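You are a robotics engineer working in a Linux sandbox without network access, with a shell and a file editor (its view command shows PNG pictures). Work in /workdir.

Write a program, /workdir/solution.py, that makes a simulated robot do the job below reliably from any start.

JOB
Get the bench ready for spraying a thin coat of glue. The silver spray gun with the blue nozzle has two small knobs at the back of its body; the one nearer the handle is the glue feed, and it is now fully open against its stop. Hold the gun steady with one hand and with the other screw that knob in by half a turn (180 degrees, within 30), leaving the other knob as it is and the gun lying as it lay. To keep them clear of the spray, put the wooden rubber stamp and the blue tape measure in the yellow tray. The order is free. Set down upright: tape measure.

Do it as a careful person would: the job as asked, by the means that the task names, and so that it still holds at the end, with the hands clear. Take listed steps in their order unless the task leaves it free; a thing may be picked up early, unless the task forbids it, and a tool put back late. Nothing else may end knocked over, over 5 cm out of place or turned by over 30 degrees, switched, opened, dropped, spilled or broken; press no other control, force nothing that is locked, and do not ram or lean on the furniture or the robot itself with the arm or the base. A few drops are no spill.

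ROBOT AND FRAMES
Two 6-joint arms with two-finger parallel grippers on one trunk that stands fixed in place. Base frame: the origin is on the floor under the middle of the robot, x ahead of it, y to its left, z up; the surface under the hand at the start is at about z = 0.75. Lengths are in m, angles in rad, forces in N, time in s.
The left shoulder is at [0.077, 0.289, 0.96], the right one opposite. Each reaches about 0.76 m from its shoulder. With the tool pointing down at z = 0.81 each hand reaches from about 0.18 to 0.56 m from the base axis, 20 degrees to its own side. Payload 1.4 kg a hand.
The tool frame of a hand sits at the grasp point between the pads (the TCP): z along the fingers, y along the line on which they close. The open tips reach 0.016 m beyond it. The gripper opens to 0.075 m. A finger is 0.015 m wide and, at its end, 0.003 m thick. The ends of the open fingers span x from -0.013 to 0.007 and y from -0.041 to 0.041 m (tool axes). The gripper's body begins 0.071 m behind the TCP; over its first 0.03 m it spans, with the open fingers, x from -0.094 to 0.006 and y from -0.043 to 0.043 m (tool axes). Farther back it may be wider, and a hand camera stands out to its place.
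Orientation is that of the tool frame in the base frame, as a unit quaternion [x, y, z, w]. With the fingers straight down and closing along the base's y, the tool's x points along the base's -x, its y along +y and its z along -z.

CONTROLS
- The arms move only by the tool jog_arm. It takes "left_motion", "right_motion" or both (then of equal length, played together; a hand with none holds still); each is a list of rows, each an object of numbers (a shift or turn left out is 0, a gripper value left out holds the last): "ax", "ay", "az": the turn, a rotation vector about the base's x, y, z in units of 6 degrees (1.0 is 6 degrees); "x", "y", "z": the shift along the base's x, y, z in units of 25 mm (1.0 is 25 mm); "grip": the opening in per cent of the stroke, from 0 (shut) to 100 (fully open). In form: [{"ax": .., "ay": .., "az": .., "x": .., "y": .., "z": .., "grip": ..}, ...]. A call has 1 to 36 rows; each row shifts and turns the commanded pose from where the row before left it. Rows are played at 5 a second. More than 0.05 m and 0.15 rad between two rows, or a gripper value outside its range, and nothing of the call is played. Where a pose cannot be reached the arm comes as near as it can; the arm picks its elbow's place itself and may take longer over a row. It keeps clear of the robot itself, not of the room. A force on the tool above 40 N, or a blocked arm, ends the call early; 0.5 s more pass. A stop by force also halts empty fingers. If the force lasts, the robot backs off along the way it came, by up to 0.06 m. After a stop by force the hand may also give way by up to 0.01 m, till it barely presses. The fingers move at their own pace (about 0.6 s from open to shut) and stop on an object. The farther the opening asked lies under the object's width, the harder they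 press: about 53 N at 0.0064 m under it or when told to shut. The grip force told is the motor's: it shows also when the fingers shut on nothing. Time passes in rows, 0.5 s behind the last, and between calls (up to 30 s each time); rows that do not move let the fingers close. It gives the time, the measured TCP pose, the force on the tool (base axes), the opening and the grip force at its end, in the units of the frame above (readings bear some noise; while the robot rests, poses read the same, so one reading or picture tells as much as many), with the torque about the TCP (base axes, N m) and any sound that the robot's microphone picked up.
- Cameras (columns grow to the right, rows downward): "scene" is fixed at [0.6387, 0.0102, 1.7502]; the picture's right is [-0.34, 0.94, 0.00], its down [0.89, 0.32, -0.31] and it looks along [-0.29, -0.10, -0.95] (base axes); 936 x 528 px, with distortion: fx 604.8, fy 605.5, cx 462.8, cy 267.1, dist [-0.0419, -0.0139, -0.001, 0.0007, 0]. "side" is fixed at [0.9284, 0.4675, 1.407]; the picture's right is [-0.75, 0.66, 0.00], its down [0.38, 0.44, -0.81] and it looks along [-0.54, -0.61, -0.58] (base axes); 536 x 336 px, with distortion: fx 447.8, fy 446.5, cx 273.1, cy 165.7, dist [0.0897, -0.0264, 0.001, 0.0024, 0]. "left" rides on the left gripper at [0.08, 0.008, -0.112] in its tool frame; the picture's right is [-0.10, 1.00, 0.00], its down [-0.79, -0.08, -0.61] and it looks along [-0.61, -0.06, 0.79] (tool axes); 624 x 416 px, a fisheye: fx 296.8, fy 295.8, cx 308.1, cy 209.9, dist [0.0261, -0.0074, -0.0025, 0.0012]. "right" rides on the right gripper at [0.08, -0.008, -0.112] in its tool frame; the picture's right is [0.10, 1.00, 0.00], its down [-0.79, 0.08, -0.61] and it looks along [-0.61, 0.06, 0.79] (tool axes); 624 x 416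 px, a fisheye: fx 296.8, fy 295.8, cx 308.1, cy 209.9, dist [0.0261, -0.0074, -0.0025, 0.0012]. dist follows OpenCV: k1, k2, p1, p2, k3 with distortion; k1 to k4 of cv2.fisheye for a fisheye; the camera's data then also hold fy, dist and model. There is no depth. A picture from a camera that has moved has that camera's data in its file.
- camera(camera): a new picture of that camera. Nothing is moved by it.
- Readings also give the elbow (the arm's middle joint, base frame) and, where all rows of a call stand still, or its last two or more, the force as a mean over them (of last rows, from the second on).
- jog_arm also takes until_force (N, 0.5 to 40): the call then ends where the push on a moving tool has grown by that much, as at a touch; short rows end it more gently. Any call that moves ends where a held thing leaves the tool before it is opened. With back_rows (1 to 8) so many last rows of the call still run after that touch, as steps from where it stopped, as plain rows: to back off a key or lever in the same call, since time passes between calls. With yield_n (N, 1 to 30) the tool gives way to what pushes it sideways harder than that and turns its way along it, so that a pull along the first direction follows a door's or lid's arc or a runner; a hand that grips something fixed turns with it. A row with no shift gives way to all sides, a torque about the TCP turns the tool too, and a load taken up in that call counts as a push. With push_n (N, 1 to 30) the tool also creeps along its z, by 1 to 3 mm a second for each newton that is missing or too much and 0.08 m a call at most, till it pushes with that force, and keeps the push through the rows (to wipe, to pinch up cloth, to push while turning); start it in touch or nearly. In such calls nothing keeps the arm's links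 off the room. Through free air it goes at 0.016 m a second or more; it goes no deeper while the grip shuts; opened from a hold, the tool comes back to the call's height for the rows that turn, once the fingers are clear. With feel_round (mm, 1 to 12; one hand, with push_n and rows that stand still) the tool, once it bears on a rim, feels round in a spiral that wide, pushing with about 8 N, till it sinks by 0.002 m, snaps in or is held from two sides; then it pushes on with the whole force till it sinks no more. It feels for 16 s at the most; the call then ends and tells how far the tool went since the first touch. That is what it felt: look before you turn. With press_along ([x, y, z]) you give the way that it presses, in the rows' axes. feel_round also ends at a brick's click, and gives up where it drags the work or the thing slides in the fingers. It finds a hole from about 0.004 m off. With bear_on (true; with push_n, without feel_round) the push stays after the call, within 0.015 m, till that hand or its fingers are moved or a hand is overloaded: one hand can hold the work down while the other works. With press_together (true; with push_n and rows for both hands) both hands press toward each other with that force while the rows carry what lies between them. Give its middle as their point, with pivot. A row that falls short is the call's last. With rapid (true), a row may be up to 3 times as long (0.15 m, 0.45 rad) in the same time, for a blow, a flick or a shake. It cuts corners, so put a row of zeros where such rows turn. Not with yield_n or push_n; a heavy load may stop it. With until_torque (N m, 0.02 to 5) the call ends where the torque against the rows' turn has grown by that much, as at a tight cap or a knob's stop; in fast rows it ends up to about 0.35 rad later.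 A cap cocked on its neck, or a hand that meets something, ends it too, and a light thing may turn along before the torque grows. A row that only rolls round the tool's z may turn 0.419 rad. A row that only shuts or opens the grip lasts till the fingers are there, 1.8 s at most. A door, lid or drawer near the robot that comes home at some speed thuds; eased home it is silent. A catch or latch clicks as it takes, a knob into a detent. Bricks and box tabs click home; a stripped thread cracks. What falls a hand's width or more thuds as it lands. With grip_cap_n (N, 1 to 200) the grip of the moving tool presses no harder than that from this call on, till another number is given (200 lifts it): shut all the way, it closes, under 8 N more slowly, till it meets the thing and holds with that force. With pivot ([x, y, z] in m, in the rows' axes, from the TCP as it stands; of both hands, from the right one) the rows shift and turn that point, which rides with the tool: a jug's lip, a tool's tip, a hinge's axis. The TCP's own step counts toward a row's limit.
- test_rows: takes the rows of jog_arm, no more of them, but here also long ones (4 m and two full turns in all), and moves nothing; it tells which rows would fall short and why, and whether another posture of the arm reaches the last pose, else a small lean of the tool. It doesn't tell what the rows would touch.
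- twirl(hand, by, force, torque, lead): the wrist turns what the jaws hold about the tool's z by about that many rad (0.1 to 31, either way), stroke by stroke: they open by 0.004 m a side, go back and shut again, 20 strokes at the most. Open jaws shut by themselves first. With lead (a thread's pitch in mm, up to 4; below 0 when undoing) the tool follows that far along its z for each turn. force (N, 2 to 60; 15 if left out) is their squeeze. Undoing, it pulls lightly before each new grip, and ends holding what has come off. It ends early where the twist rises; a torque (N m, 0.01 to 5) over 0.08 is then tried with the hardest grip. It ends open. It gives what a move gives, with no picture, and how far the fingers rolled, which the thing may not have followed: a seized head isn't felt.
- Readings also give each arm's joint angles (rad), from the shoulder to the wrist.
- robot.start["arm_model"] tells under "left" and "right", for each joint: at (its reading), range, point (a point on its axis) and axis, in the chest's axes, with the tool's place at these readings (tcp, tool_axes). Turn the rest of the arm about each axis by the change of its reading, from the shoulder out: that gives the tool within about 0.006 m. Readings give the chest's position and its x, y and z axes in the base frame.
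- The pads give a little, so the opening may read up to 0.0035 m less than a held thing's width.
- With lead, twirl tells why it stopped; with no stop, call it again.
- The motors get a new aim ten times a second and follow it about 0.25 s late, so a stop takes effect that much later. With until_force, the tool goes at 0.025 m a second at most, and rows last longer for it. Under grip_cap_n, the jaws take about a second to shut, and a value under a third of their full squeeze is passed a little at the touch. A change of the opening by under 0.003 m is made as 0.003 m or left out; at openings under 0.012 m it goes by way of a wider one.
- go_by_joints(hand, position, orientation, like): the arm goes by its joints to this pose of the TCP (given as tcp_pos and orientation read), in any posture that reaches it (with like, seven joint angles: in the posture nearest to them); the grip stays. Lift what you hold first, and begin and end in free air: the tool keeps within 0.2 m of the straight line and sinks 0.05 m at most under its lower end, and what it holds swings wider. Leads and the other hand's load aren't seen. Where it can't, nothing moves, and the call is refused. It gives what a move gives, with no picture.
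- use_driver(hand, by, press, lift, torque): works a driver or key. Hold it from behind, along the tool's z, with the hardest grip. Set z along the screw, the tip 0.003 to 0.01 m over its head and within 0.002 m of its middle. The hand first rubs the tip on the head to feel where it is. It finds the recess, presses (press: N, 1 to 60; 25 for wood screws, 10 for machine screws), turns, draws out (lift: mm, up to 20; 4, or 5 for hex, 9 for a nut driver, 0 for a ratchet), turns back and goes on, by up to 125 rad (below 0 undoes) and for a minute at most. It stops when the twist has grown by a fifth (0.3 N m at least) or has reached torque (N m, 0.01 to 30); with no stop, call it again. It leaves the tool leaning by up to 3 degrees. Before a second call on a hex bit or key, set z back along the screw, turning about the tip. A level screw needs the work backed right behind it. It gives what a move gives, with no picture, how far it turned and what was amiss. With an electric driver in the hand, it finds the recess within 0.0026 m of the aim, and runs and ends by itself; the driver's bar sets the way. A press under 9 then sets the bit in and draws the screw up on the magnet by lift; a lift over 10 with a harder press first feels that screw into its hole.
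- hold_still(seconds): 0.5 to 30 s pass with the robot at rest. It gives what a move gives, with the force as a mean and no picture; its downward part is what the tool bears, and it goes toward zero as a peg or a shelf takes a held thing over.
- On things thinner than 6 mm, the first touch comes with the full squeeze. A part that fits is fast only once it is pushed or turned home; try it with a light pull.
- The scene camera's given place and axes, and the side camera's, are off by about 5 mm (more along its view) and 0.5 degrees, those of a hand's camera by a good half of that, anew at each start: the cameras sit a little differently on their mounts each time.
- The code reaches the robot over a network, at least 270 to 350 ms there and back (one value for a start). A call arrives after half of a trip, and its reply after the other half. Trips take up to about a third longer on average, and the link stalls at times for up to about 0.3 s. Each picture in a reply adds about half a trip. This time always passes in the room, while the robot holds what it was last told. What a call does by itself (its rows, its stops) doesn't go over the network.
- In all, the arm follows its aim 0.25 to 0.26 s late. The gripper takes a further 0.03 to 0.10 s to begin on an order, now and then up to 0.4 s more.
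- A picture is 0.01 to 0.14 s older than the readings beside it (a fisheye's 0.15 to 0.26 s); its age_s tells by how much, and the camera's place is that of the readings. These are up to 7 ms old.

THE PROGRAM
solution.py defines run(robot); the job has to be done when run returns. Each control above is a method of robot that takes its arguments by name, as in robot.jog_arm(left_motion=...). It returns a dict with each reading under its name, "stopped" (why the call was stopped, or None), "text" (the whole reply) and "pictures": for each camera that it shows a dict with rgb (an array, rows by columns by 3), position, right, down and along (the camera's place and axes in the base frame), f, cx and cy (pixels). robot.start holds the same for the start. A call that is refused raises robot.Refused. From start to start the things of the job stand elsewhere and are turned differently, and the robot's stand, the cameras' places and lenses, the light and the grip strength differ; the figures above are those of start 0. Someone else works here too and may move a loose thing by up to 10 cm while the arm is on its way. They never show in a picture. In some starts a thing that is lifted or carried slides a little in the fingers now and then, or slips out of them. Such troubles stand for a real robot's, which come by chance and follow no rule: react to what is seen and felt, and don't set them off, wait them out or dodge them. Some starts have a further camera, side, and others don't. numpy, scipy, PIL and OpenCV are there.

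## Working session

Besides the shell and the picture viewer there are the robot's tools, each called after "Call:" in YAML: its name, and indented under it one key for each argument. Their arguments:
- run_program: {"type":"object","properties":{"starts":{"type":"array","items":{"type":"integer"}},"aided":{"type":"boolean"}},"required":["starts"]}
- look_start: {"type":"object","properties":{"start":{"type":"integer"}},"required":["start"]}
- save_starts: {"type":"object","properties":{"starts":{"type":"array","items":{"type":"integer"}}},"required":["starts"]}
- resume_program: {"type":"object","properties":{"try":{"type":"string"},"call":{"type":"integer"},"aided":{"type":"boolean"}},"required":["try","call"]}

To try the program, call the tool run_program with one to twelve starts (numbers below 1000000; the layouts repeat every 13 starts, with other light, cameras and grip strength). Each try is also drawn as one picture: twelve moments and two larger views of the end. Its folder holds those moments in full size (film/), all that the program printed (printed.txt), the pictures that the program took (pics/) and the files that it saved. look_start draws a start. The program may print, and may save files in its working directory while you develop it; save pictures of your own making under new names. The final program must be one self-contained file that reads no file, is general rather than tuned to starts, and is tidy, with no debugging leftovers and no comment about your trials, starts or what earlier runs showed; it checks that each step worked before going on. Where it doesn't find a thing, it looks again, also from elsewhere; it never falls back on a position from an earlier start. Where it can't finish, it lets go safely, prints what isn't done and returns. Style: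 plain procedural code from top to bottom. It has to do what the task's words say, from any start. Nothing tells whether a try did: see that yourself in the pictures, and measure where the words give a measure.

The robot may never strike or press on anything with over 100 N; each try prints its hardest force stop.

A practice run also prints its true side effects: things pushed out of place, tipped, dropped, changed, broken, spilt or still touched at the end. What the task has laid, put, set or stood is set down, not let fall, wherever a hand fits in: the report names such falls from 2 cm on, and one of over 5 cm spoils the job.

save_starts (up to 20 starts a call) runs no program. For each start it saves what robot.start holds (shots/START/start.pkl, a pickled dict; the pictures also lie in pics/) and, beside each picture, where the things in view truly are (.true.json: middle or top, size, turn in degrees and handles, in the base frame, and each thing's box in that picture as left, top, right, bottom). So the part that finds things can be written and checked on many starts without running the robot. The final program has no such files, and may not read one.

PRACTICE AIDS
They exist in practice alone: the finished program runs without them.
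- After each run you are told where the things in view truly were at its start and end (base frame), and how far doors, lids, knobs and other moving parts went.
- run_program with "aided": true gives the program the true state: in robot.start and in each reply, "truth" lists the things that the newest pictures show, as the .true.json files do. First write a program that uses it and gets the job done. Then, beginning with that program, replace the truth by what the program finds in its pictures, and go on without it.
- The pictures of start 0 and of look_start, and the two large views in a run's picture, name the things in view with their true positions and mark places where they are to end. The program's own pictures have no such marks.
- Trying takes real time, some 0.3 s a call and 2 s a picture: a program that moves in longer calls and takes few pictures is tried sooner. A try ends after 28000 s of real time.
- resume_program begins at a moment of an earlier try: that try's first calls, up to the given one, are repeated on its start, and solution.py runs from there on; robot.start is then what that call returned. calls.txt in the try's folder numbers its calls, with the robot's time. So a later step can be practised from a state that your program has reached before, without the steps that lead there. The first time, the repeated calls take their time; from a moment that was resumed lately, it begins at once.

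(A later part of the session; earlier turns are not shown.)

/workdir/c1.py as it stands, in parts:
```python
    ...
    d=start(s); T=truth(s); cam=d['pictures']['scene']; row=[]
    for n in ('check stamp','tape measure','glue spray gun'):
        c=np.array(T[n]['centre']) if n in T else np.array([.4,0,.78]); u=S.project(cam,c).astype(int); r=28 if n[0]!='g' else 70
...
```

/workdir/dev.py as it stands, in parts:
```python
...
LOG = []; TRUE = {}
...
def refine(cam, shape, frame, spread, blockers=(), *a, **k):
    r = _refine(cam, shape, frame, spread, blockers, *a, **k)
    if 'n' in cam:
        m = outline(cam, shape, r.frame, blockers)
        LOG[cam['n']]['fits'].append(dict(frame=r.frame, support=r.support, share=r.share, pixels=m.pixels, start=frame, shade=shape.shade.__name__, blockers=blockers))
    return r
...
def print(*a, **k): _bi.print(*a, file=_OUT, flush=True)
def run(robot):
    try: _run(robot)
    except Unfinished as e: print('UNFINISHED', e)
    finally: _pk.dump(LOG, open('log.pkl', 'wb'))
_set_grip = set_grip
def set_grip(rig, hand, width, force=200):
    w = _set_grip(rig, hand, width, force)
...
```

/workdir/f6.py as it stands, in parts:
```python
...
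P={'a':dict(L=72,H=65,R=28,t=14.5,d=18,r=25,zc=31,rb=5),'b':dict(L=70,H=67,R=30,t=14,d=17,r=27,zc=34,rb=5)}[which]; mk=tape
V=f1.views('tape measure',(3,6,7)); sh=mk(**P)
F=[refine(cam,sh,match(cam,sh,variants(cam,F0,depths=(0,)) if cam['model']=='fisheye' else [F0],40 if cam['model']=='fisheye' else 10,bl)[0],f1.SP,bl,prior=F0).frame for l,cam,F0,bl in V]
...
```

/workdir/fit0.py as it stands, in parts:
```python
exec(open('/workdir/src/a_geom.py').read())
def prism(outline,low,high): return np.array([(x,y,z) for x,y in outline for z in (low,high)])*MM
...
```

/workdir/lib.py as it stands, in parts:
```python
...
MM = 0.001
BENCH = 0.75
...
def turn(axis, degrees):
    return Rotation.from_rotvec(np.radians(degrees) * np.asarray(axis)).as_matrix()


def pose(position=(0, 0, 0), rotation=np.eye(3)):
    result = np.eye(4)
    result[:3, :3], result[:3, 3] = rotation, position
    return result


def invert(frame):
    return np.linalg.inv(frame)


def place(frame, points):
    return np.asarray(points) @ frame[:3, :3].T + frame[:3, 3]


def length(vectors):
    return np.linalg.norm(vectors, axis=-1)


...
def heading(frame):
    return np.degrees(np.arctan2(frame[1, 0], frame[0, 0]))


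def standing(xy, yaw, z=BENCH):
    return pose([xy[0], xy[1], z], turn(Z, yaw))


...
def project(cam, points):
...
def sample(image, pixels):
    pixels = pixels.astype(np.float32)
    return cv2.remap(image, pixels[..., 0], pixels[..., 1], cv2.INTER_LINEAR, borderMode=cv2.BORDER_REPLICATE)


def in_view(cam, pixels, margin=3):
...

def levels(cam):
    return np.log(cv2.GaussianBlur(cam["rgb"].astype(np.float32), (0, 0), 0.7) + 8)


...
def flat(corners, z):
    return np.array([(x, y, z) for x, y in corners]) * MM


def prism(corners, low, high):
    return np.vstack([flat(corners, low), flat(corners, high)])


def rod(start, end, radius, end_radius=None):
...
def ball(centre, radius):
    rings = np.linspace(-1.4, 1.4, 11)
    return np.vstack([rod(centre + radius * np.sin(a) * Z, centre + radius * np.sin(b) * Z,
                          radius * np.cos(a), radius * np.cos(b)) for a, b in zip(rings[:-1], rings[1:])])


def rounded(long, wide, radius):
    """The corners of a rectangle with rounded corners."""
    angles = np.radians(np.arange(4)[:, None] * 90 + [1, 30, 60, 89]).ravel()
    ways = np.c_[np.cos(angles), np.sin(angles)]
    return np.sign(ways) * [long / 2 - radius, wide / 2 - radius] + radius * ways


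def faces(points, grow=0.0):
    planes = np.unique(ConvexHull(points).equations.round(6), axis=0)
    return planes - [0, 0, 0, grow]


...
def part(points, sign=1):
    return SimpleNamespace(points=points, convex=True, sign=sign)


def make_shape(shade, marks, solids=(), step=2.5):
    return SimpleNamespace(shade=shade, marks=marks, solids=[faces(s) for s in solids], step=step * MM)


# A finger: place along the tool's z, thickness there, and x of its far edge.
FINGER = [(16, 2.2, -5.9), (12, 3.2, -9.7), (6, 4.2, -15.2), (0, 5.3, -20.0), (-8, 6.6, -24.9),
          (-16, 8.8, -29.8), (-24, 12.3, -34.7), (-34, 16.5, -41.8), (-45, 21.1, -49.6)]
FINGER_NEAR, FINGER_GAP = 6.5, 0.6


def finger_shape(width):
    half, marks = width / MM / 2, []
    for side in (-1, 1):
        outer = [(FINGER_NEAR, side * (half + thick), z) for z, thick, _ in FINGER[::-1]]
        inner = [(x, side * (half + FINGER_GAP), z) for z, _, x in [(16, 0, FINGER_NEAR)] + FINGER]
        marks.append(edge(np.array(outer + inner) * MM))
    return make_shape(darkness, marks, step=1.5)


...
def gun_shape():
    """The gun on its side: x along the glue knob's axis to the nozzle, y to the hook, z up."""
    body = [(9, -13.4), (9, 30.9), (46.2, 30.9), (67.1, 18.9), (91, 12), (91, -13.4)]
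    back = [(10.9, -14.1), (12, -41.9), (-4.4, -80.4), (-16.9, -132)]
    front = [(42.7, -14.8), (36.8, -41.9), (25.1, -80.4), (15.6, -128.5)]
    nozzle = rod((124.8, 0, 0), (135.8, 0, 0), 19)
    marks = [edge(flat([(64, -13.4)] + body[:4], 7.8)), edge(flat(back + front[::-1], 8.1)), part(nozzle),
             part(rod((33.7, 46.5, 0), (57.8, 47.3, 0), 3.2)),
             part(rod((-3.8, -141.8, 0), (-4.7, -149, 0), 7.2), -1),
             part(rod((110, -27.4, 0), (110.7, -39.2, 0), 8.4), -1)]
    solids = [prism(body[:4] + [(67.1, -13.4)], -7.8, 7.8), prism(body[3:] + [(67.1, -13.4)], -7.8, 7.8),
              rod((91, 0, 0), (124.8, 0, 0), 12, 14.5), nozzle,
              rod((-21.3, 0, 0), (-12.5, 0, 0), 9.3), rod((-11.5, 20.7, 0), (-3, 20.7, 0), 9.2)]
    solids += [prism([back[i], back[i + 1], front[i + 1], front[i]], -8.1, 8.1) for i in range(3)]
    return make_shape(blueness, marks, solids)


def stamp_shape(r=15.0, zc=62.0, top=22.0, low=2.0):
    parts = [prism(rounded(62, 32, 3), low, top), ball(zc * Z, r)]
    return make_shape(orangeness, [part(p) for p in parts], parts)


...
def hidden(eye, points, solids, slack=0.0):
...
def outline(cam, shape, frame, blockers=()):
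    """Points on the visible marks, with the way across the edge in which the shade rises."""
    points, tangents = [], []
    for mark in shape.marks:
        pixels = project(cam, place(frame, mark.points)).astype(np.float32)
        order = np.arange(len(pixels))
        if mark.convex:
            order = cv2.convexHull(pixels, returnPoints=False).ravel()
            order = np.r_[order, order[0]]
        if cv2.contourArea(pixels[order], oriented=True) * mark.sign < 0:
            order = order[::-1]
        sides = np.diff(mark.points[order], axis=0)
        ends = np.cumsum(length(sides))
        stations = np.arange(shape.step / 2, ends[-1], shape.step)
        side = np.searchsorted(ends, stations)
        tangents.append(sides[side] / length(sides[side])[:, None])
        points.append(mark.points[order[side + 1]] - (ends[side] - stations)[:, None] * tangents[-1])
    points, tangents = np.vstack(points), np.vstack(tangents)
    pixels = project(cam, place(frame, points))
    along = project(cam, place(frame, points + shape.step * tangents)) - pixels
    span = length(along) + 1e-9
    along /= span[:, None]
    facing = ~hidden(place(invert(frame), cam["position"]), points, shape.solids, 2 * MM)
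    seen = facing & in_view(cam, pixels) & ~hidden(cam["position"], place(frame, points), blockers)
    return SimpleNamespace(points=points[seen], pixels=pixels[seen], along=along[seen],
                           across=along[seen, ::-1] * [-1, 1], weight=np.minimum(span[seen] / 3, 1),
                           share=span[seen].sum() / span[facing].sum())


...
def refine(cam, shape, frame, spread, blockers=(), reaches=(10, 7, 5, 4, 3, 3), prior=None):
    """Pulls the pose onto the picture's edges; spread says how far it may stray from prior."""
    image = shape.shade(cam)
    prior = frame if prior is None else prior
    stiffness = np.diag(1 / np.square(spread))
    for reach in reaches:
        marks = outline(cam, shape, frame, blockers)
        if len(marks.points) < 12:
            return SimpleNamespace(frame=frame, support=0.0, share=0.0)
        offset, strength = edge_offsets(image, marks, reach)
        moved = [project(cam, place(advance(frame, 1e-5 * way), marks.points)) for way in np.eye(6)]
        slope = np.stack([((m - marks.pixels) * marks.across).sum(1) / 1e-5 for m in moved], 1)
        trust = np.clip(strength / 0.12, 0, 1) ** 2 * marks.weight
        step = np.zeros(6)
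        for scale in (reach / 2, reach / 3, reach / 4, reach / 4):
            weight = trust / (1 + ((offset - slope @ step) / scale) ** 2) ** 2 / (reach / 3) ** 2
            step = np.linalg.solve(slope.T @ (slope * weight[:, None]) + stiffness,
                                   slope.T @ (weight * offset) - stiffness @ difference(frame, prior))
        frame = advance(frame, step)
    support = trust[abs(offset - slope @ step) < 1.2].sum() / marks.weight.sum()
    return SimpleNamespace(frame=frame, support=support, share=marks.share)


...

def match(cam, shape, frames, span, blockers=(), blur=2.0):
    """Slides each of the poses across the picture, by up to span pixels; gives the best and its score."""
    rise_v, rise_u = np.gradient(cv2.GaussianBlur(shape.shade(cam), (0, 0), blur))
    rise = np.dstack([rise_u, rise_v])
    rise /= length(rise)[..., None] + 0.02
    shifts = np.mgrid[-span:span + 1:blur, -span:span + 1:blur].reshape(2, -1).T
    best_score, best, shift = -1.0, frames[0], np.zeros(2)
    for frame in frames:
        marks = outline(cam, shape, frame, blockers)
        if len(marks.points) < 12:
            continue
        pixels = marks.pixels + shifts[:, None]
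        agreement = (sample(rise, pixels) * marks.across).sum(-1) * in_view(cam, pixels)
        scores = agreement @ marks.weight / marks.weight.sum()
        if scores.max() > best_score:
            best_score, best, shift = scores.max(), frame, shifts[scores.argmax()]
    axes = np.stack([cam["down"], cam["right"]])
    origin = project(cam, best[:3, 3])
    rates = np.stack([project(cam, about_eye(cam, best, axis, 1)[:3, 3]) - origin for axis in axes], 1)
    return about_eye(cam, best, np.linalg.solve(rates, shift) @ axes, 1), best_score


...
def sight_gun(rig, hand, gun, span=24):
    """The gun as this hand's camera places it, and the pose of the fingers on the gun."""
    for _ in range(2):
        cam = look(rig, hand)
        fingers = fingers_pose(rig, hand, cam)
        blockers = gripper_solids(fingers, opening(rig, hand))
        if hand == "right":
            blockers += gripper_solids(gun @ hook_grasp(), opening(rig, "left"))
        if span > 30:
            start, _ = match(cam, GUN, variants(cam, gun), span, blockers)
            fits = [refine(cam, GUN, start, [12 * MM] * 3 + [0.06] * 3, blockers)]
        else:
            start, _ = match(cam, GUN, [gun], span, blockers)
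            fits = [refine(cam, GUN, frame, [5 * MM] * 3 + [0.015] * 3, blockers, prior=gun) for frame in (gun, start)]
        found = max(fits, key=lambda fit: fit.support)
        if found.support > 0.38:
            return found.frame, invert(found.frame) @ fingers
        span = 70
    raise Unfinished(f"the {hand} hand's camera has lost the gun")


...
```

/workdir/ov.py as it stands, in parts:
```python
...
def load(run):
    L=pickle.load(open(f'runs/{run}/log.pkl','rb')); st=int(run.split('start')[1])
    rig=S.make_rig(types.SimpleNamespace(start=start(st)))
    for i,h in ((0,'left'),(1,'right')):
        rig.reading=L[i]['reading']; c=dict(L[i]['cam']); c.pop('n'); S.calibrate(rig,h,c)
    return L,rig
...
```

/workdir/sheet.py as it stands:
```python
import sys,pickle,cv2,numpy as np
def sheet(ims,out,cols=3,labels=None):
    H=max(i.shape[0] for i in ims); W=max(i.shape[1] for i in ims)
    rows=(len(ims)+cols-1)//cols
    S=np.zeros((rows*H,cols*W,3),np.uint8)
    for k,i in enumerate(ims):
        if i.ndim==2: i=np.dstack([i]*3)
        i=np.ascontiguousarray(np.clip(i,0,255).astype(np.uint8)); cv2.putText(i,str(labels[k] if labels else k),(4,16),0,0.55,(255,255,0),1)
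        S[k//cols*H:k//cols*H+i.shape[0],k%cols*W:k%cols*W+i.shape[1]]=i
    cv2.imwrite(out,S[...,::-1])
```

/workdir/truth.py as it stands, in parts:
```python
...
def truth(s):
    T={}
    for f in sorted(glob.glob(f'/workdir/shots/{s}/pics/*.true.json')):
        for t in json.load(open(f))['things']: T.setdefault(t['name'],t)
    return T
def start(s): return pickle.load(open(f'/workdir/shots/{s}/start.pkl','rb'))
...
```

View /workdir/v/a.png

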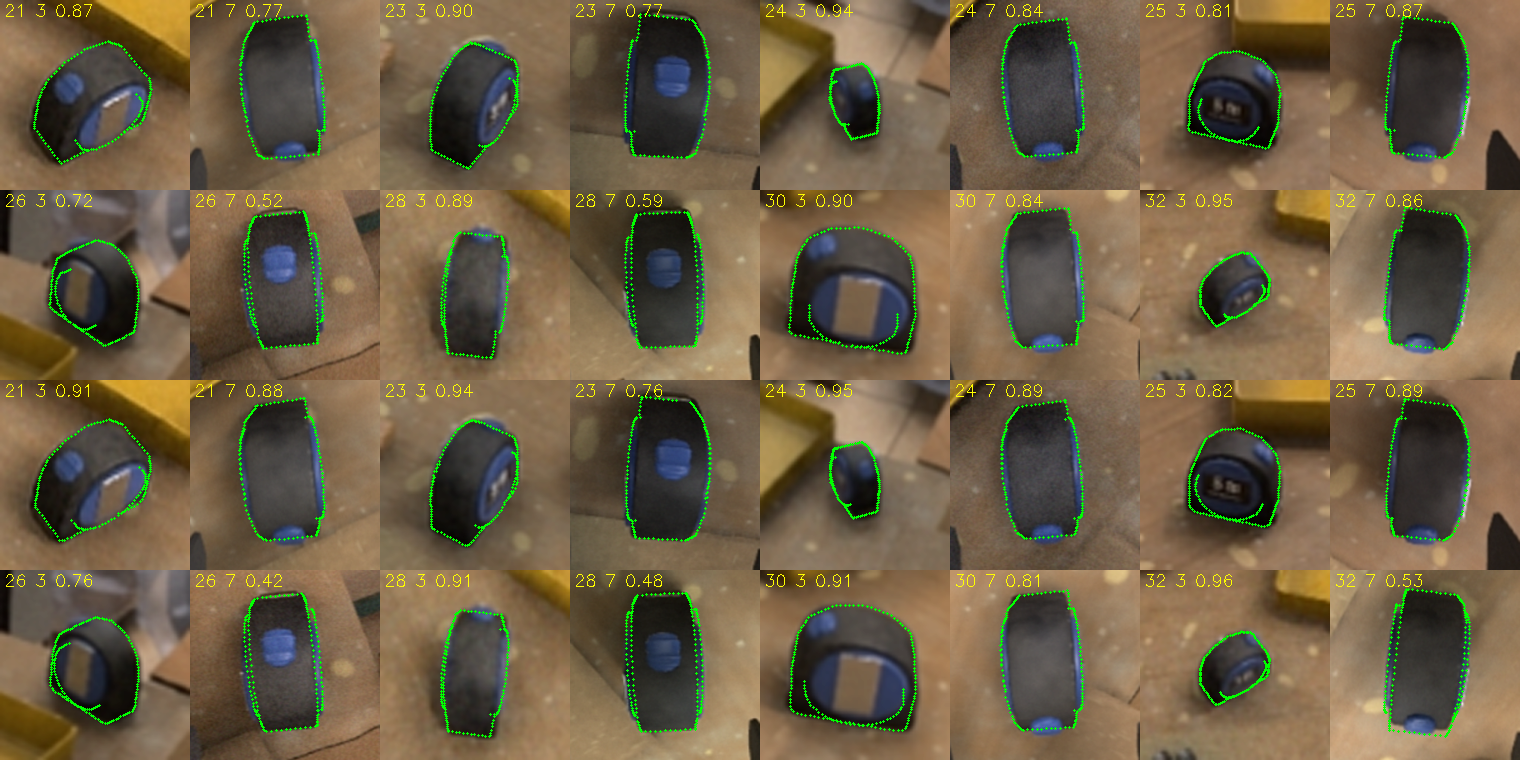

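```bash
cd /workdir && python3 - <<'E'
import re
a=open('src/a_geom.py').read()
i=a.index('def levels(cam)')
a=a[:i]+'''def shaded(cam, shade):
    """One grey picture in which a thing stands out: a mix of the logarithms of red, green and blue."""
    if shade not in cam:
        levels = np.log(cv2.GaussianBlur(cam["rgb"].astype(np.float32), (0, 0), shade[1]) + 8)
        cam[shade] = levels @ np.float32(shade[0]) if shade[0] else -np.exp(levels).max(-1) / 250
    return cam[shade]


# Shades: the mix, and the blur in pixels.
BLUISH = ((-1, 0, 1), 0.7)
YELLOW = ((0, 0.5, -0.5), 0.7)
WOODEN = ((3.6, -3.4, -0.2), 1.1)
INKY = ((-0.9, 0, 0.5), 0.7)
DARK = (None, 0.7)
'''
open('src/a_geom.py','w').write(a)
b=open('src/b_shapes.py').read()
b=b.replace('make_shape(darkness','make_shape(DARK').replace('make_shape(blueness, marks','make_shape(BLUISH, marks')
b=b.replace('''def make_shape(shade, marks, solids=(), step=2.5):
    return SimpleNamespace(shade=shade, marks=marks, solids=[faces(s) for s in solids], step=step * MM)
''','''def make_shape(shade, marks, solids=(), step=2.5):
    return SimpleNamespace(shade=shade, marks=marks, bodies=solids, solids=[faces(s) for s in solids],
                           step=step * MM, plain=False)


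def plain_shape(shade, bodies, step=2.5):
    """A thing of one shade, of which only the silhouette shows."""
    return SimpleNamespace(shade=shade, marks=[part(b) for b in bodies], bodies=bodies,
                           solids=[faces(b, -0.3 * MM) for b in bodies], step=step * MM, plain=True)
''')
i=b.index('def stamp_shape')
b=b[:i]+'''def stamp_shape():
    handle = np.vstack([ball(62.5 * Z, 15.5), rod((0, 0, 35), (0, 0, 36), 7)])
    return plain_shape(WOODEN, [prism(rounded(62, 28, 3), 3, 21), handle, rod((0, 0, 21), (0, 0, 36), 7)])


def tape_shape():
    side = np.vstack([rounded(68, 67, 32) + [0, 33.5], rounded(68, 10, 4) + [0, 5]])
    return plain_shape(INKY, [prism(side, -14, 14)[:, [0, 2, 1]], rod((0, -17.5, 29), (0, 17.5, 29), 25)])


def tray_shape():
    return plain_shape(YELLOW, [np.vstack([flat(rounded(194, 134, 14), 1), flat(rounded(200, 140, 14), 40)])], 5)


GUN, STAMP, TAPE, TRAY = gun_shape(), stamp_shape(), tape_shape(), tray_shape()
'''
open('src/b_shapes.py','w').write(b)
c=open('src/c_fit.py').read()
c=c.replace('shape.shade(cam)','shaded(cam, shape.shade)')
c=c.replace('''    facing = ~hidden(place(invert(frame), cam["position"]), points, shape.solids, 2 * MM)
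''','''    eye = place(invert(frame), cam["position"])
    facing = ~hidden(eye, 2 * points - eye if shape.plain else points, shape.solids, 2 * MM)
''')
open('src/c_fit.py','w').write(c)
d=open('dev.py').read().replace("shade=shape.shade.__name__, ","")
d=d.replace("finally: _pk.dump(LOG,","finally:\n        for e in LOG: e['cam'] = {k: v for k, v in e['cam'].items() if isinstance(k, str)}\n        _pk.dump(LOG,")
open('dev.py','w').write(d)
E
cat src/[a-z]_*.py > lib.py; cat > f7.py <<'E'
from lib import *
import pickle,geo,truth
from sheet import sheet
ims=[]
xs,ys=np.mgrid[0.75:0.12:-0.002,0.4:-0.45:-0.002]
for s in (21,24,26):
    L=pickle.load(open(f'runs/014_start{s}/log.pkl','rb')); cam=L[2]['cam']
    px=project(cam,np.dstack([xs,ys,np.full_like(xs,0.78)]))
    ims.append(sample(cam['rgb'],px))
    for sh,g in ((WOODEN,200),(INKY,130),(BLUISH,130)):
        o=sample(shaded(cam,sh),px); ims.append((o-np.median(o))*g+90)
sheet(ims,'v/a.png',4)
E
python3 f7.py; python3 -c "
import truth,numpy as np
np.set_printoptions(precision=3,suppress=True)
m=truth.start(0)['arm_model']['left']
for k in m: print(k,np.array(m[k]).tolist())"
```

```text
at [0.5805, 0.33912, 0.0, 1.53484, 1.26379, 1.56294, 0.57648]
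range [[-2.58309, 3.01942], [-1.53589, 2.05949], [0.0, 0.0], [0.03491, 3.05433], [-1.53589, 1.53589], [0.03491, 3.10669], [-2.05949, 2.05949]]
point [[0.06, 0.3, -0.0409], [0.0767, 0.289, 0.0], [0.0767, 0.289, 0.0], [0.1502, 0.2408, 0.249], [0.3607, 0.1028, 0.2331], [0.3939, 0.081, 0.1592], [0.3609, 0.1023, 0.1238]]
axis [[0.0, 0.0, -1.0], [0.5484, 0.8362, 0.0], [0.0, 0.0, 0.0], [0.5484, 0.8362, 0.0], [0.5484, 0.8362, 0.0], [0.8362, -0.5484, 0.0038], [0.0012, 0.0087, 1.0]]
slides [False, False, False, False, False, False, False]
tcp [0.3167, 0.1014, -0.0072]
tool_axes [[-1.0, 0.004, 0.0011], [0.004, 1.0, -0.0087], [-0.0012, -0.0087, -1.0]]
```

View /workdir/v/a.png

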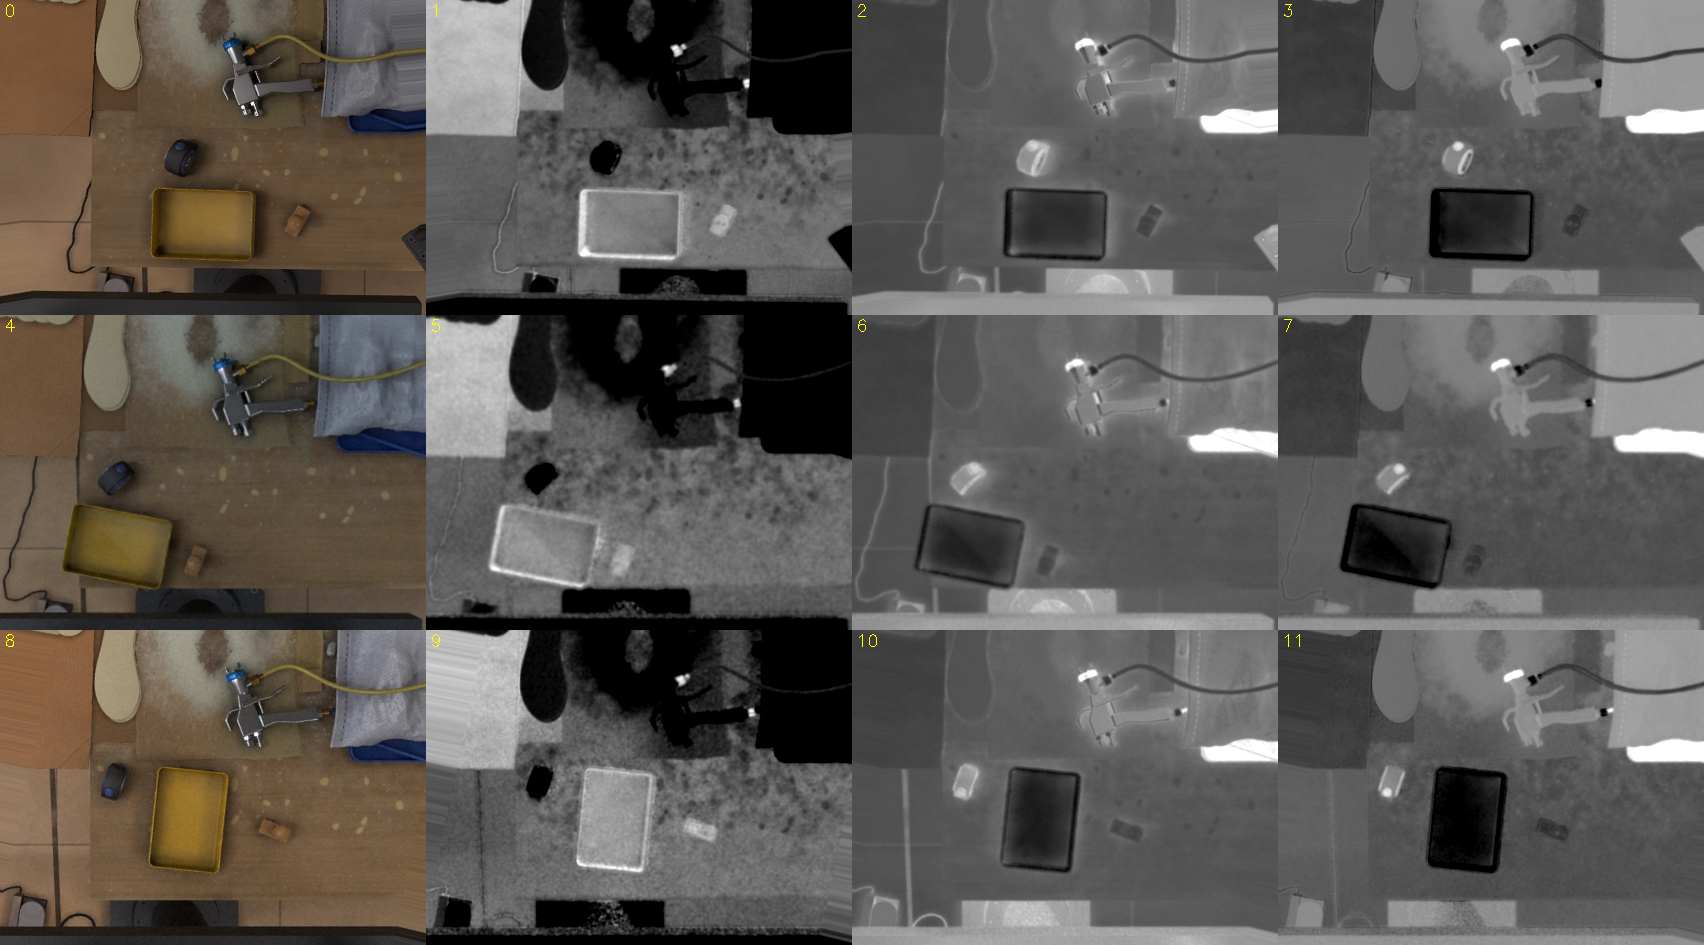

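```bash
cd /workdir && cat > f8.py <<'E'
from lib import *
import pickle,geo,truth
np.set_printoptions(precision=2,suppress=True,linewidth=200)
def col(cam,P):
    L=np.log(cv2.GaussianBlur(cam['rgb'].astype(np.float32),(0,0),1.5)+8)
    u=project(cam,P); ok=in_view(cam,u)
    if not ok.any(): return np.array([np.nan]*2)
    v=np.median(sample(L,u[ok][None])[0],0); return np.array([v[0]-v[1],v[1]-v[2]])
rows=[]
for s in range(20):
    d=truth.start(s); T=truth.truth(s)
    for n in ('scene','side'):
        if n not in d['pictures']: continue
        cam=d['pictures'][n]
        t=T['heel pad tray']; F=standing(t['centre'],t['yaw']); g=np.mgrid[-.08:.081:.02,-.05:.051:.02,0:.001].reshape(3,-1).T
        st=np.array(T['check stamp']['centre'])+np.random.randn(9,3)*.002
        b=np.mgrid[.25:.5:.02,-.3:.22:.02,.75:.751].reshape(3,-1).T
        rows.append(np.r_[col(cam,b),col(cam,st),col(cam,place(F,g))])
for s in (21,23,24,25,26,28,30,32):
    L=pickle.load(open(f'runs/014_start{s}/log.pkl','rb')); T=L[-1]['truth']
    for i in (2,3,4):
        cam=L[i]['cam']
        t=T['heel pad tray']; F=standing(t['centre'],t['yaw']); g=np.mgrid[-.08:.081:.02,-.05:.051:.02,0:.001].reshape(3,-1).T
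        st=np.array(T['check stamp']['centre'])+np.random.randn(9,3)*.002+[0,0,.02*(i==4)]
        print(s,i,col(cam,b),col(cam,st),col(cam,place(F,g)))
rows=np.array(rows); print(np.nanpercentile(rows,[0,10,50,90,100],axis=0))
E
python3 f8.py
```

```text
21 2 [0.21 0.32] [0.3  0.39] [0.24 0.61]
21 3 [0.22 0.33] [0.33 0.49] [0.27 1.02]
21 4 [0.23 0.32] [0.28 0.3 ] [0.23 0.57]
23 2 [0.14 0.24] [0.21 0.32] [0.15 0.55]
23 3 [0.18 0.29] [0.29 0.4 ] [0.21 0.96]
23 4 [0.18 0.28] [0.28 0.38] [0.19 0.6 ]
24 2 [0.14 0.25] [0.22 0.32] [0.17 0.65]
24 3 [0.15 0.22] [0.31 0.42] [0.16 0.48]
24 4 [0.17 0.42] [0.24 0.34] [0.19 0.73]
25 2 [0.21 0.28] [0.31 0.42] [0.22 0.56]
25 3 [0.23 0.29] [0.33 0.37] [0.27 0.78]
25 4 [0.25 0.27] [0.35 0.43] [0.33 0.99]
26 2 [0.22 0.35] [0.31 0.41] [0.26 0.85]
26 3 [0.19 0.31] [0.37 0.56] [0.22 0.59]
26 4 [0.24 0.38] [0.32 0.43] [0.24 0.7 ]
28 2 [0.22 0.34] [0.34 0.46] [0.26 0.76]
28 3 [0.21 0.36] [0.29 0.42] [0.24 0.88]
28 4 [0.24 0.34] [0.32 0.44] [0.22 0.58]
30 2 [0.2  0.28] [0.28 0.31] [0.22 0.74]
30 3 [0.24 0.35] [0.35 0.51] [0.26 1.04]
30 4 [0.22 0.3 ] [0.31 0.42] [0.19 0.55]
32 2 [0.18 0.31] [0.27 0.37] [0.21 0.82]
32 3 [0.22 0.32] [0.32 0.44] [0.26 0.96]
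32 4 [0.19 0.31] [0.25 0.33] [0.16 0.46]
[[0.1  0.24 0.18 0.28 0.14 0.49]
 [0.15 0.25 0.24 0.35 0.16 0.61]
 [0.2  0.32 0.3  0.4  0.23 0.8 ]
 [0.24 0.41 0.36 0.49 0.27 1.06]
 [0.29 0.49 0.38 0.65 0.32 1.18]]
```

```bash
cd /workdir && python3 - <<'E'
a=open('src/a_geom.py').read()
i=a.index('def shaded(cam')
a=a[:i]+'''def levels(cam, blur=0.7):
    return np.log(cv2.GaussianBlur(cam["rgb"].astype(np.float32), (0, 0), blur) + 8)


# A shade is a grey picture in which one thing stands out against the bench.

def bluish(cam):
    return levels(cam) @ np.float32([-1, 0, 1])


def yellow(cam):
    return levels(cam) @ np.float32([0, 0.5, -0.5])


def wooden(cam):
    return (levels(cam, 1.1) @ np.float32([[3.6, -3.2, -0.4], [5.6, -6.6, 1.0]]).T).min(-1)


def inky(cam):
    return levels(cam) @ np.float32([-0.9, 0, 0.5])


def dark(cam):
    return -np.exp(levels(cam)).max(-1) / 250


def shaded(cam, shade):
    if shade not in cam:
        cam[shade] = shade(cam)
    return cam[shade]
'''
open('src/a_geom.py','w').write(a)
b=open('src/b_shapes.py').read()
for k in ('DARK','BLUISH','WOODEN','INKY','YELLOW'): b=b.replace(k,k.lower())
open('src/b_shapes.py','w').write(b)
E
cat > src/e_find.py <<'E'


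# ---------------------------------------------------------------------- finding things on the bench
# A thing has a shape, the poses in which it may rest, and a patch that shows strongest in its shade.

def make_thing(name, shape, rests, patch, size, turns, sure):
    return SimpleNamespace(name=name, shape=shape, rests=rests, patch=np.array(patch) * MM, size=size * MM,
                           turns=turns, sure=sure)


UPRIGHT = np.eye(4)
GUN = make_thing("spray gun", gun_shape(), [pose([0, 0, 0.015], turn(Y, -4))], (130, 0, 8), 9, range(0, 360, 10), 0.4)
TRAY = make_thing("tray", tray_shape(), [UPRIGHT], (0, 0, 20), 45, range(0, 180, 10), 0.5)
STAMP = make_thing("stamp", stamp_shape(), [UPRIGHT], (0, 0, 30), 13, range(0, 180, 15), 0.4)
TAPE = make_thing("tape measure", tape_shape(), [UPRIGHT], (0, 0, 40), 16, range(0, 180, 15), 0.5)
BENCH_AREA = (0.15, 0.75, -0.4, 0.35)
GRID = 3 * MM


def patches(cam, thing, area, blockers, count):
    """The places on the bench where a patch of the thing's size stands out most."""
    xs, ys = np.mgrid[area[0] - 0.1:area[1] + 0.1:GRID, area[2] - 0.1:area[3] + 0.1:GRID]
    points = np.dstack([xs, ys, np.full_like(xs, BENCH + thing.patch[2])])
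    pixels = project(cam, points)
    seen = in_view(cam, pixels) & ~hidden(cam["position"], points.reshape(-1, 3), blockers).reshape(xs.shape)
    image = sample(shaded(cam, thing.shape.shade), pixels) * seen
    inner, outer = (cv2.GaussianBlur(image, (0, 0), blur) / (cv2.GaussianBlur(np.float32(seen), (0, 0), blur) + 1e-6)
                    for blur in (thing.size / GRID, 1.8 * thing.size / GRID))
    seen &= (xs > area[0]) & (xs < area[1]) & (ys > area[2]) & (ys < area[3])
    contrast = (inner - outer) * seen
    peaks = (contrast > 0) & (contrast == cv2.dilate(contrast, np.ones((9, 9))))
    return points[peaks][np.argsort(-contrast[peaks])[:count]]


def search(cam, thing, area=BENCH_AREA, blockers=(), count=6):
    """The best fit of the thing anywhere in the area."""
    fits = [SimpleNamespace(frame=None, support=0.0, share=0.0, score=0.0)]
    for point in patches(cam, thing, area, blockers, count):
        scale = cam["f"] / length(point - cam["position"])
        blur = max(1.2, 0.1 * thing.size * scale)
        for rest in thing.rests:
            frames = [standing(point, yaw) @ pose(-place(rest, thing.patch) * [1, 1, 0]) @ rest for yaw in thing.turns]
            start, _ = match(cam, thing.shape, frames, (8 * MM + thing.size / 2) * scale, blockers, blur)
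            fit = refine(cam, thing.shape, start, spread(cam), blockers, [max(3, k * blur) for k in (4, 3, 2, 1.5, 1, 1)])
            fit.score = match(cam, thing.shape, [fit.frame], 0, blockers, 1.2)[1]
            fits.append(fit)
    return sorted(fits, key=lambda fit: -fit.score * min(1, fit.share / 0.6))


def spread(cam):
    """How far a resting thing may seem to be off its guessed place and off the level."""
    return [0.015, 0.015, 0.008, 0.05, 0.05, 0.2] if cam["model"] == "fisheye" else [0.015, 0.015, 0.001, 0.005, 0.005, 0.2]
E
sed -i '/^GUN, STAMP, TAPE, TRAY/d' src/b_shapes.py; sed -i -e :a -e '/^\n*$/{$d;N;ba' -e '}' src/b_shapes.py
sed -i 's/match(cam, GUN,/match(cam, GUN.shape,/; s/refine(cam, GUN,/refine(cam, GUN.shape,/' src/g_knob.py
cat src/[a-z]_*.py > lib.py; cat > f9.py <<'E'
from lib import *
import pickle,truth,time,sys
np.set_printoptions(precision=1,suppress=True,linewidth=200)
NAMES={'spray gun':'glue flow knob','tray':'heel pad tray','stamp':'check stamp','tape measure':'tape measure'}
def true_frame(T,th):
    t=T[NAMES[th.name]]
    if th is GUN: return pose(t['pivot'],turn(Z,21)@turn(Y,-4))
    return standing(t['centre'],t['yaw'])
def test(label,cam,T,things,bl=(),area=BENCH_AREA):
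    out=label
    for th in things:
        t0=time.time(); F=true_frame(T,th); fits=search(cam,th,area,bl); f=fits[0]
        if f.frame is None: out+=' | none'; continue
        near=lambda g: g.frame is not None and length((g.frame[:3,3]-F[:3,3])[:2])<0.03
        good=[g for g in fits if near(g)]; bad=[g for g in fits if not near(g)]
        dy=(heading(f.frame)-heading(F)+90)%180-90
        out+=' | %s %s %.2f/%.2f bad %.2f/%.2f d%2.0f y%3.0f'%(th.name[:2],'ok ' if near(f) else 'BAD',good[0].score if good else 0,good[0].support if good else 0,bad[0].score,max(b.support for b in bad),length((f.frame[:3,3]-F[:3,3])[:2])*1000 if near(f) else 99,dy)
    print(out,'%.1fs'%(time.time()-t0),flush=True)
if __name__=='__main__':
  for s in (21,23,24,25,26,28,30,32):
    L=pickle.load(open(f'runs/014_start{s}/log.pkl','rb')); T=L[-1]['truth']
    for i in eval(sys.argv[1]): test(f'{s} {i}',L[i]['cam'],T,(GUN,TRAY,TAPE,STAMP))
E
python3 f9.py "(2,)" > v/s.txt & python3 f9.py "(3,)" > v/t.txt; wait; cat v/s.txt v/t.txt
```

```text
21 2 | sp ok  0.60/0.54 bad 0.40/0.36 d 5 y  0 | tr BAD 0.00/0.00 bad 0.41/0.43 d99 y -1 | ta BAD 0.61/0.69 bad 0.67/0.58 d99 y-68 | st BAD 0.00/0.00 bad 0.49/0.40 d99 y 71 0.4s
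23 2 | sp ok  0.63/0.64 bad 0.25/0.21 d 9 y  1 | tr ok  0.76/0.71 bad 0.25/0.26 d 7 y -0 | ta ok  0.69/0.72 bad 0.58/0.49 d10 y  7 | st BAD 0.00/0.00 bad 0.51/0.57 d99 y 67 0.4s
24 2 | sp ok  0.63/0.59 bad 0.28/0.23 d19 y  1 | tr ok  0.71/0.81 bad 0.22/0.19 d13 y  0 | ta ok  0.78/0.81 bad 0.63/0.53 d17 y -2 | st BAD 0.00/0.00 bad 0.53/0.46 d99 y 51 0.4s
25 2 | sp ok  0.62/0.61 bad 0.29/0.28 d 7 y  1 | tr BAD 0.00/0.00 bad 0.42/0.49 d99 y -2 | ta ok  0.79/0.93 bad 0.63/0.55 d 8 y -0 | st BAD 0.00/0.00 bad 0.53/0.45 d99 y 20 0.4s
26 2 | sp ok  0.63/0.61 bad 0.24/0.31 d11 y  0 | tr ok  0.76/0.97 bad 0.29/0.31 d15 y  0 | ta ok  0.65/0.73 bad 0.56/0.57 d10 y  2 | st BAD 0.00/0.00 bad 0.52/0.57 d99 y 87 0.4s
28 2 | sp ok  0.66/0.67 bad 0.30/0.34 d 7 y  0 | tr ok  0.78/0.94 bad 0.26/0.22 d10 y  0 | ta BAD 0.67/0.77 bad 0.70/0.71 d99 y 31 | st BAD 0.00/0.00 bad 0.54/0.57 d99 y 35 0.4s
30 2 | sp ok  0.63/0.57 bad 0.27/0.32 d 3 y  1 | tr ok  0.69/0.70 bad 0.24/0.20 d 4 y  0 | ta ok  0.79/0.84 bad 0.68/0.62 d 2 y -3 | st BAD 0.00/0.00 bad 0.52/0.48 d99 y 13 0.4s
32 2 | sp ok  0.65/0.67 bad 0.29/0.27 d 6 y  0 | tr ok  0.72/0.87 bad 0.23/0.26 d 6 y -0 | ta ok  0.67/0.72 bad 0.67/0.58 d 2 y  0 | st BAD 0.00/0.00 bad 0.52/0.41 d99 y-84 0.4s
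21 3 | sp ok  0.72/0.72 bad 0.32/0.29 d 3 y -0 | tr ok  0.80/0.90 bad 0.34/0.26 d12 y -1 | ta ok  0.77/0.85 bad 0.57/0.67 d 6 y -1 | st BAD 0.00/0.00 bad 0.43/0.49 d99 y 38 0.3s
23 3 | sp ok  0.65/0.62 bad 0.30/0.25 d18 y -1 | tr ok  0.75/0.67 bad 0.22/0.15 d26 y  0 | ta ok  0.82/0.95 bad 0.56/0.56 d 5 y -2 | st ok  0.63/0.75 bad 0.67/0.71 d 3 y  7 0.3s
24 3 | sp ok  0.33/0.43 bad 0.33/0.39 d14 y -0 | tr BAD 0.00/0.00 bad 0.67/0.52 d99 y -0 | ta ok  0.80/0.96 bad 0.67/0.58 d 5 y -1 | st BAD 0.00/0.00 bad 0.54/0.52 d99 y-66 0.2s
25 3 | sp ok  0.61/0.71 bad 0.32/0.46 d13 y -0 | tr BAD 0.00/0.00 bad 0.57/0.57 d99 y  0 | ta BAD 0.00/0.00 bad 0.68/0.54 d99 y 44 | st BAD 0.00/0.00 bad 0.83/0.75 d99 y -5 0.3s
26 3 | sp ok  0.56/0.54 bad 0.32/0.62 d 7 y -0 | tr ok  0.81/0.89 bad 0.47/0.42 d28 y -0 | ta BAD 0.00/0.00 bad 0.63/0.56 d99 y 20 | st BAD 0.00/0.00 bad 0.69/0.48 d99 y 61 0.3s
28 3 | sp ok  0.63/0.67 bad 0.33/0.32 d 8 y  0 | tr ok  0.80/0.92 bad 0.27/0.26 d13 y -0 | ta BAD 0.00/0.00 bad 0.67/0.70 d99 y 32 | st BAD 0.00/0.00 bad 0.47/0.42 d99 y 85 0.3s
30 3 | sp ok  0.68/0.74 bad 0.35/0.36 d 6 y -0 | tr ok  0.77/0.90 bad 0.26/0.27 d16 y  1 | ta ok  0.84/0.98 bad 0.53/0.43 d 6 y -2 | st ok  0.46/0.38 bad 0.44/0.42 d20 y 70 0.3s
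32 3 | sp ok  0.67/0.74 bad 0.29/0.37 d 4 y -0 | tr ok  0.68/0.63 bad 0.36/0.42 d30 y  1 | ta ok  0.83/0.99 bad 0.65/0.62 d 7 y  1 | st BAD 0.00/0.00 bad 0.60/0.58 d99 y 59 0.2s
```

```bash
cd /workdir && cat > src/e_find.py <<'E'


# ---------------------------------------------------------------------- finding things on the bench

def make_thing(name, shape, band, patch, size, turns, rests=(np.eye(4),)):
    """patch and size tell where the thing's shade is strongest, band how far that lies above the bench's."""
    return SimpleNamespace(name=name, shape=shape, band=band, patch=np.array(patch) * MM, size=size * MM,
                           turns=turns, rests=rests)


GUN = make_thing("spray gun", gun_shape(), (0.1, 1.3), (130, 0, 8), 8, range(0, 360, 10),
                 [pose([0, 0, 0.015], turn(Y, -4))])
TRAY = make_thing("tray", tray_shape(), (0.04, 0.12), (0, 0, 20), 45, range(0, 180, 10))
STAMP = make_thing("stamp", stamp_shape(), (0.08, 0.28), (0, 0, 30), 13, range(0, 180, 15))
TAPE = make_thing("tape measure", tape_shape(), (0.25, 0.55), (0, 0, 40), 16, range(0, 180, 15))
BENCH_AREA = (0.15, 0.75, -0.4, 0.35)
BARE_BENCH = (0.22, 0.5, -0.35, 0.22)
GRID = 3 * MM


def bench_grid(cam, area, height, blockers):
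    """Points over an area of the bench, their pixels, and which of them the camera sees."""
    xs, ys = np.mgrid[area[0]:area[1]:GRID, area[2]:area[3]:GRID]
    points = np.dstack([xs, ys, np.full_like(xs, BENCH + height)])
    pixels = project(cam, points)
    covered = hidden(cam["position"], points.reshape(-1, 3), blockers).reshape(xs.shape)
    return points, pixels, in_view(cam, pixels) & ~covered


def likeness(cam, thing, blockers):
    """For each pixel, from 0 to 1, how much it has of the thing's shade."""
    image = shaded(cam, thing.shape.shade)
    _, pixels, seen = bench_grid(cam, BARE_BENCH, 0, blockers)
    values = np.sort(sample(image, pixels)[seen] if seen.sum() > 300 else image.ravel())
    third = len(values) // 3
    commonest = values[np.argmin(values[third:] - values[:-third]) + third // 2]
    return np.clip((image - commonest - thing.band[0]) / (thing.band[1] - thing.band[0]), 0, 1)


def patches(cam, image, thing, area, blockers, count):
    """The places in the area where a patch of the thing's size stands out most."""
    points, pixels, seen = bench_grid(cam, np.add(area, [-0.1, 0.1, -0.1, 0.1]), thing.patch[2], blockers)
    top_view = sample(image, pixels) * seen
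    inner, outer = (cv2.GaussianBlur(top_view, (0, 0), k * thing.size / GRID) for k in (1, 1.8))
    seen &= np.all((points[..., :2] > area[::2]) & (points[..., :2] < area[1::2]), -1)
    contrast = (inner - outer) * seen
    peaks = (contrast > 0.03) & (contrast == cv2.dilate(contrast, np.ones((9, 9))))
    return points[peaks][np.argsort(-contrast[peaks])[:count]]


def standing_out(cam, image, shape, frame, blockers):
    """How much more of the shade there is just inside the outline than around it."""
    marks = outline(cam, shape, frame, blockers)
    if marks.share < 0.3:
        return 0.0
    pixel = MM * cam["f"] / length(frame[:3, 3] - cam["position"])
    inside, outside = (sample(image, marks.pixels[:, None] + pixel * np.c_[steps] * marks.across[:, None]).mean()
                       for steps in ([2.5, 5, 8], [-3, -6, -10]))
    return (inside - outside) * min(1, marks.share / 0.6)


def spread(cam):
    """How far a resting thing may seem to be off its guessed place and off the level."""
    return [0.015, 0.015, 0.008, 0.05, 0.05, 0.2] if cam["model"] == "fisheye" else [0.015, 0.015, 0.001, 0.005, 0.005, 0.2]


def search(cam, thing, area=BENCH_AREA, blockers=(), count=6):
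    """The best fit of the thing anywhere in the area."""
    image = likeness(cam, thing, blockers)
    fits = [SimpleNamespace(frame=None, support=0.0, share=0.0, score=0.0)]
    for point in patches(cam, image, thing, area, blockers, count):
        scale = cam["f"] / length(point - cam["position"])
        blur = max(1.2, 0.1 * thing.size * scale)
        for rest in thing.rests:
            frames = [standing(point, yaw) @ pose(-place(rest, thing.patch) * [1, 1, 0]) @ rest for yaw in thing.turns]
            start, _ = match(cam, thing.shape, frames, (8 * MM + thing.size / 2) * scale, blockers, blur, 0.3 * image)
            fit = refine(cam, thing.shape, start, spread(cam), blockers, [max(3, k * blur) for k in (3, 2, 1.5, 1, 1)])
            fit.score = standing_out(cam, image, thing.shape, fit.frame, blockers)
            fits.append(fit)
    return sorted(fits, key=lambda fit: -fit.score - fit.support)
E
python3 - <<'E'
c=open('/workdir/src/c_fit.py').read()
c=c.replace('''blockers=(), blur=2.0):''','''blockers=(), blur=2.0, image=None):''')
c=c.replace('''    rise_v, rise_u = np.gradient(cv2.GaussianBlur(shaded(cam, shape.shade), (0, 0), blur))
''','''    image = shaded(cam, shape.shade) if image is None else image
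    rise_v, rise_u = np.gradient(cv2.GaussianBlur(image, (0, 0), blur))
''')
open('/workdir/src/c_fit.py','w').write(c)
E
cat src/[a-z]_*.py > lib.py; python3 f9.py "(2,)" > v/s.txt & python3 f9.py "(3,)" > v/t.txt; wait; cat v/s.txt v/t.txt
```

```text
21 2 | sp ok  0.24/0.55 bad 0.21/0.24 d 5 y  0 | tr ok  0.79/0.95 bad 0.11/0.11 d 6 y -1 | ta ok  0.75/0.70 bad 0.49/0.57 d 5 y  1 | st ok  0.86/0.70 bad 0.37/0.40 d 3 y -6 0.3s
23 2 | sp ok  0.22/0.64 bad 0.17/0.15 d 9 y  1 | tr ok  0.85/0.86 bad 0.12/0.10 d16 y  0 | ta ok  0.72/0.72 bad 0.45/0.50 d10 y  7 | st ok  0.86/0.79 bad 0.39/0.40 d12 y  2 0.3s
24 2 | sp ok  0.22/0.63 bad 0.13/0.21 d19 y  0 | tr ok  0.83/0.91 bad 0.11/0.12 d12 y  0 | ta ok  0.76/0.78 bad 0.47/0.54 d17 y -1 | st ok  0.68/0.55 bad 0.50/0.50 d17 y 11 0.3s
25 2 | sp ok  0.23/0.61 bad 0.18/0.21 d 7 y  1 | tr ok  0.78/0.98 bad 0.10/0.11 d 6 y -1 | ta ok  0.80/0.96 bad 0.43/0.53 d 8 y  0 | st ok  0.75/0.65 bad 0.39/0.46 d 8 y -4 0.3s
26 2 | sp ok  0.25/0.61 bad 0.14/0.26 d11 y  0 | tr ok  0.81/0.97 bad 0.11/0.09 d14 y  0 | ta ok  0.80/0.63 bad 0.45/0.59 d10 y  2 | st ok  0.87/0.79 bad 0.54/0.50 d12 y -1 0.3s
28 2 | sp ok  0.24/0.67 bad 0.12/0.28 d 7 y  0 | tr ok  0.77/0.97 bad 0.10/0.12 d 6 y -0 | ta ok  0.64/0.78 bad 0.34/0.72 d 8 y  2 | st ok  0.79/0.73 bad 0.40/0.44 d 6 y -4 0.3s
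30 2 | sp ok  0.23/0.61 bad 0.14/0.20 d 3 y  1 | tr ok  0.79/0.96 bad 0.10/0.12 d 5 y  1 | ta ok  0.80/0.84 bad 0.42/0.64 d 2 y -3 | st ok  0.82/0.97 bad 0.43/0.48 d 4 y -1 0.3s
32 2 | sp ok  0.21/0.69 bad 0.11/0.30 d 5 y  0 | tr ok  0.69/0.88 bad 0.10/0.09 d 4 y  0 | ta ok  0.82/0.72 bad 0.43/0.57 d 2 y  0 | st ok  0.84/0.86 bad 0.39/0.42 d 2 y  0 0.3s
21 3 | sp BAD 0.06/0.23 bad 0.00/0.77 d99 y-18 | tr ok  0.76/0.86 bad 0.08/0.16 d 7 y -1 | ta ok  0.80/0.83 bad 0.44/0.48 d 6 y -1 | st ok  0.51/0.53 bad 0.18/0.41 d 8 y 14 0.2s
23 3 | sp ok  0.23/0.62 bad 0.10/0.28 d18 y -1 | tr ok  0.68/0.93 bad 0.07/0.12 d14 y -1 | ta ok  0.87/0.95 bad 0.54/0.47 d 5 y -2 | st ok  0.70/0.84 bad 0.45/0.70 d 4 y -1 0.2s
24 3 | sp ok  0.14/0.43 bad 0.12/0.30 d14 y -0 | tr ok  0.71/0.93 bad 0.04/0.12 d24 y -1 | ta ok  0.72/0.96 bad 0.37/0.51 d 9 y -0 | st ok  0.37/0.69 bad 0.42/0.50 d21 y -2 0.2s
25 3 | sp ok  0.25/0.72 bad 0.14/0.42 d 6 y -0 | tr ok  0.63/0.57 bad 0.57/0.60 d26 y  1 | ta ok  0.80/0.90 bad 0.31/0.48 d13 y  1 | st ok  0.74/0.76 bad 0.59/0.72 d15 y  3 0.2s
26 3 | sp ok  0.22/0.59 bad 0.12/0.29 d 3 y -0 | tr ok  0.77/0.52 bad 0.10/0.16 d13 y -3 | ta BAD 0.00/0.00 bad 0.39/0.57 d99 y-30 | st ok  0.66/0.70 bad 0.41/0.49 d15 y  2 0.2s
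28 3 | sp ok  0.26/0.67 bad 0.24/0.34 d 7 y  0 | tr ok  0.76/0.79 bad 0.12/0.13 d 3 y  1 | ta ok  0.85/0.94 bad 0.54/0.50 d 4 y -3 | st ok  0.79/0.88 bad 0.39/0.48 d 8 y  0 0.2s
30 3 | sp ok  0.24/0.74 bad 0.09/0.26 d 5 y -0 | tr ok  0.81/0.80 bad 0.11/0.13 d16 y  0 | ta ok  0.86/0.99 bad 0.38/0.42 d 5 y -2 | st ok  0.59/0.58 bad 0.32/0.31 d25 y-10 0.2s
32 3 | sp ok  0.20/0.73 bad 0.06/0.32 d 4 y -0 | tr ok  0.65/0.93 bad 0.07/0.17 d 6 y  0 | ta ok  0.83/0.99 bad 0.47/0.62 d 5 y  1 | st ok  0.74/0.86 bad 0.47/0.56 d 5 y  2 0.2s
```

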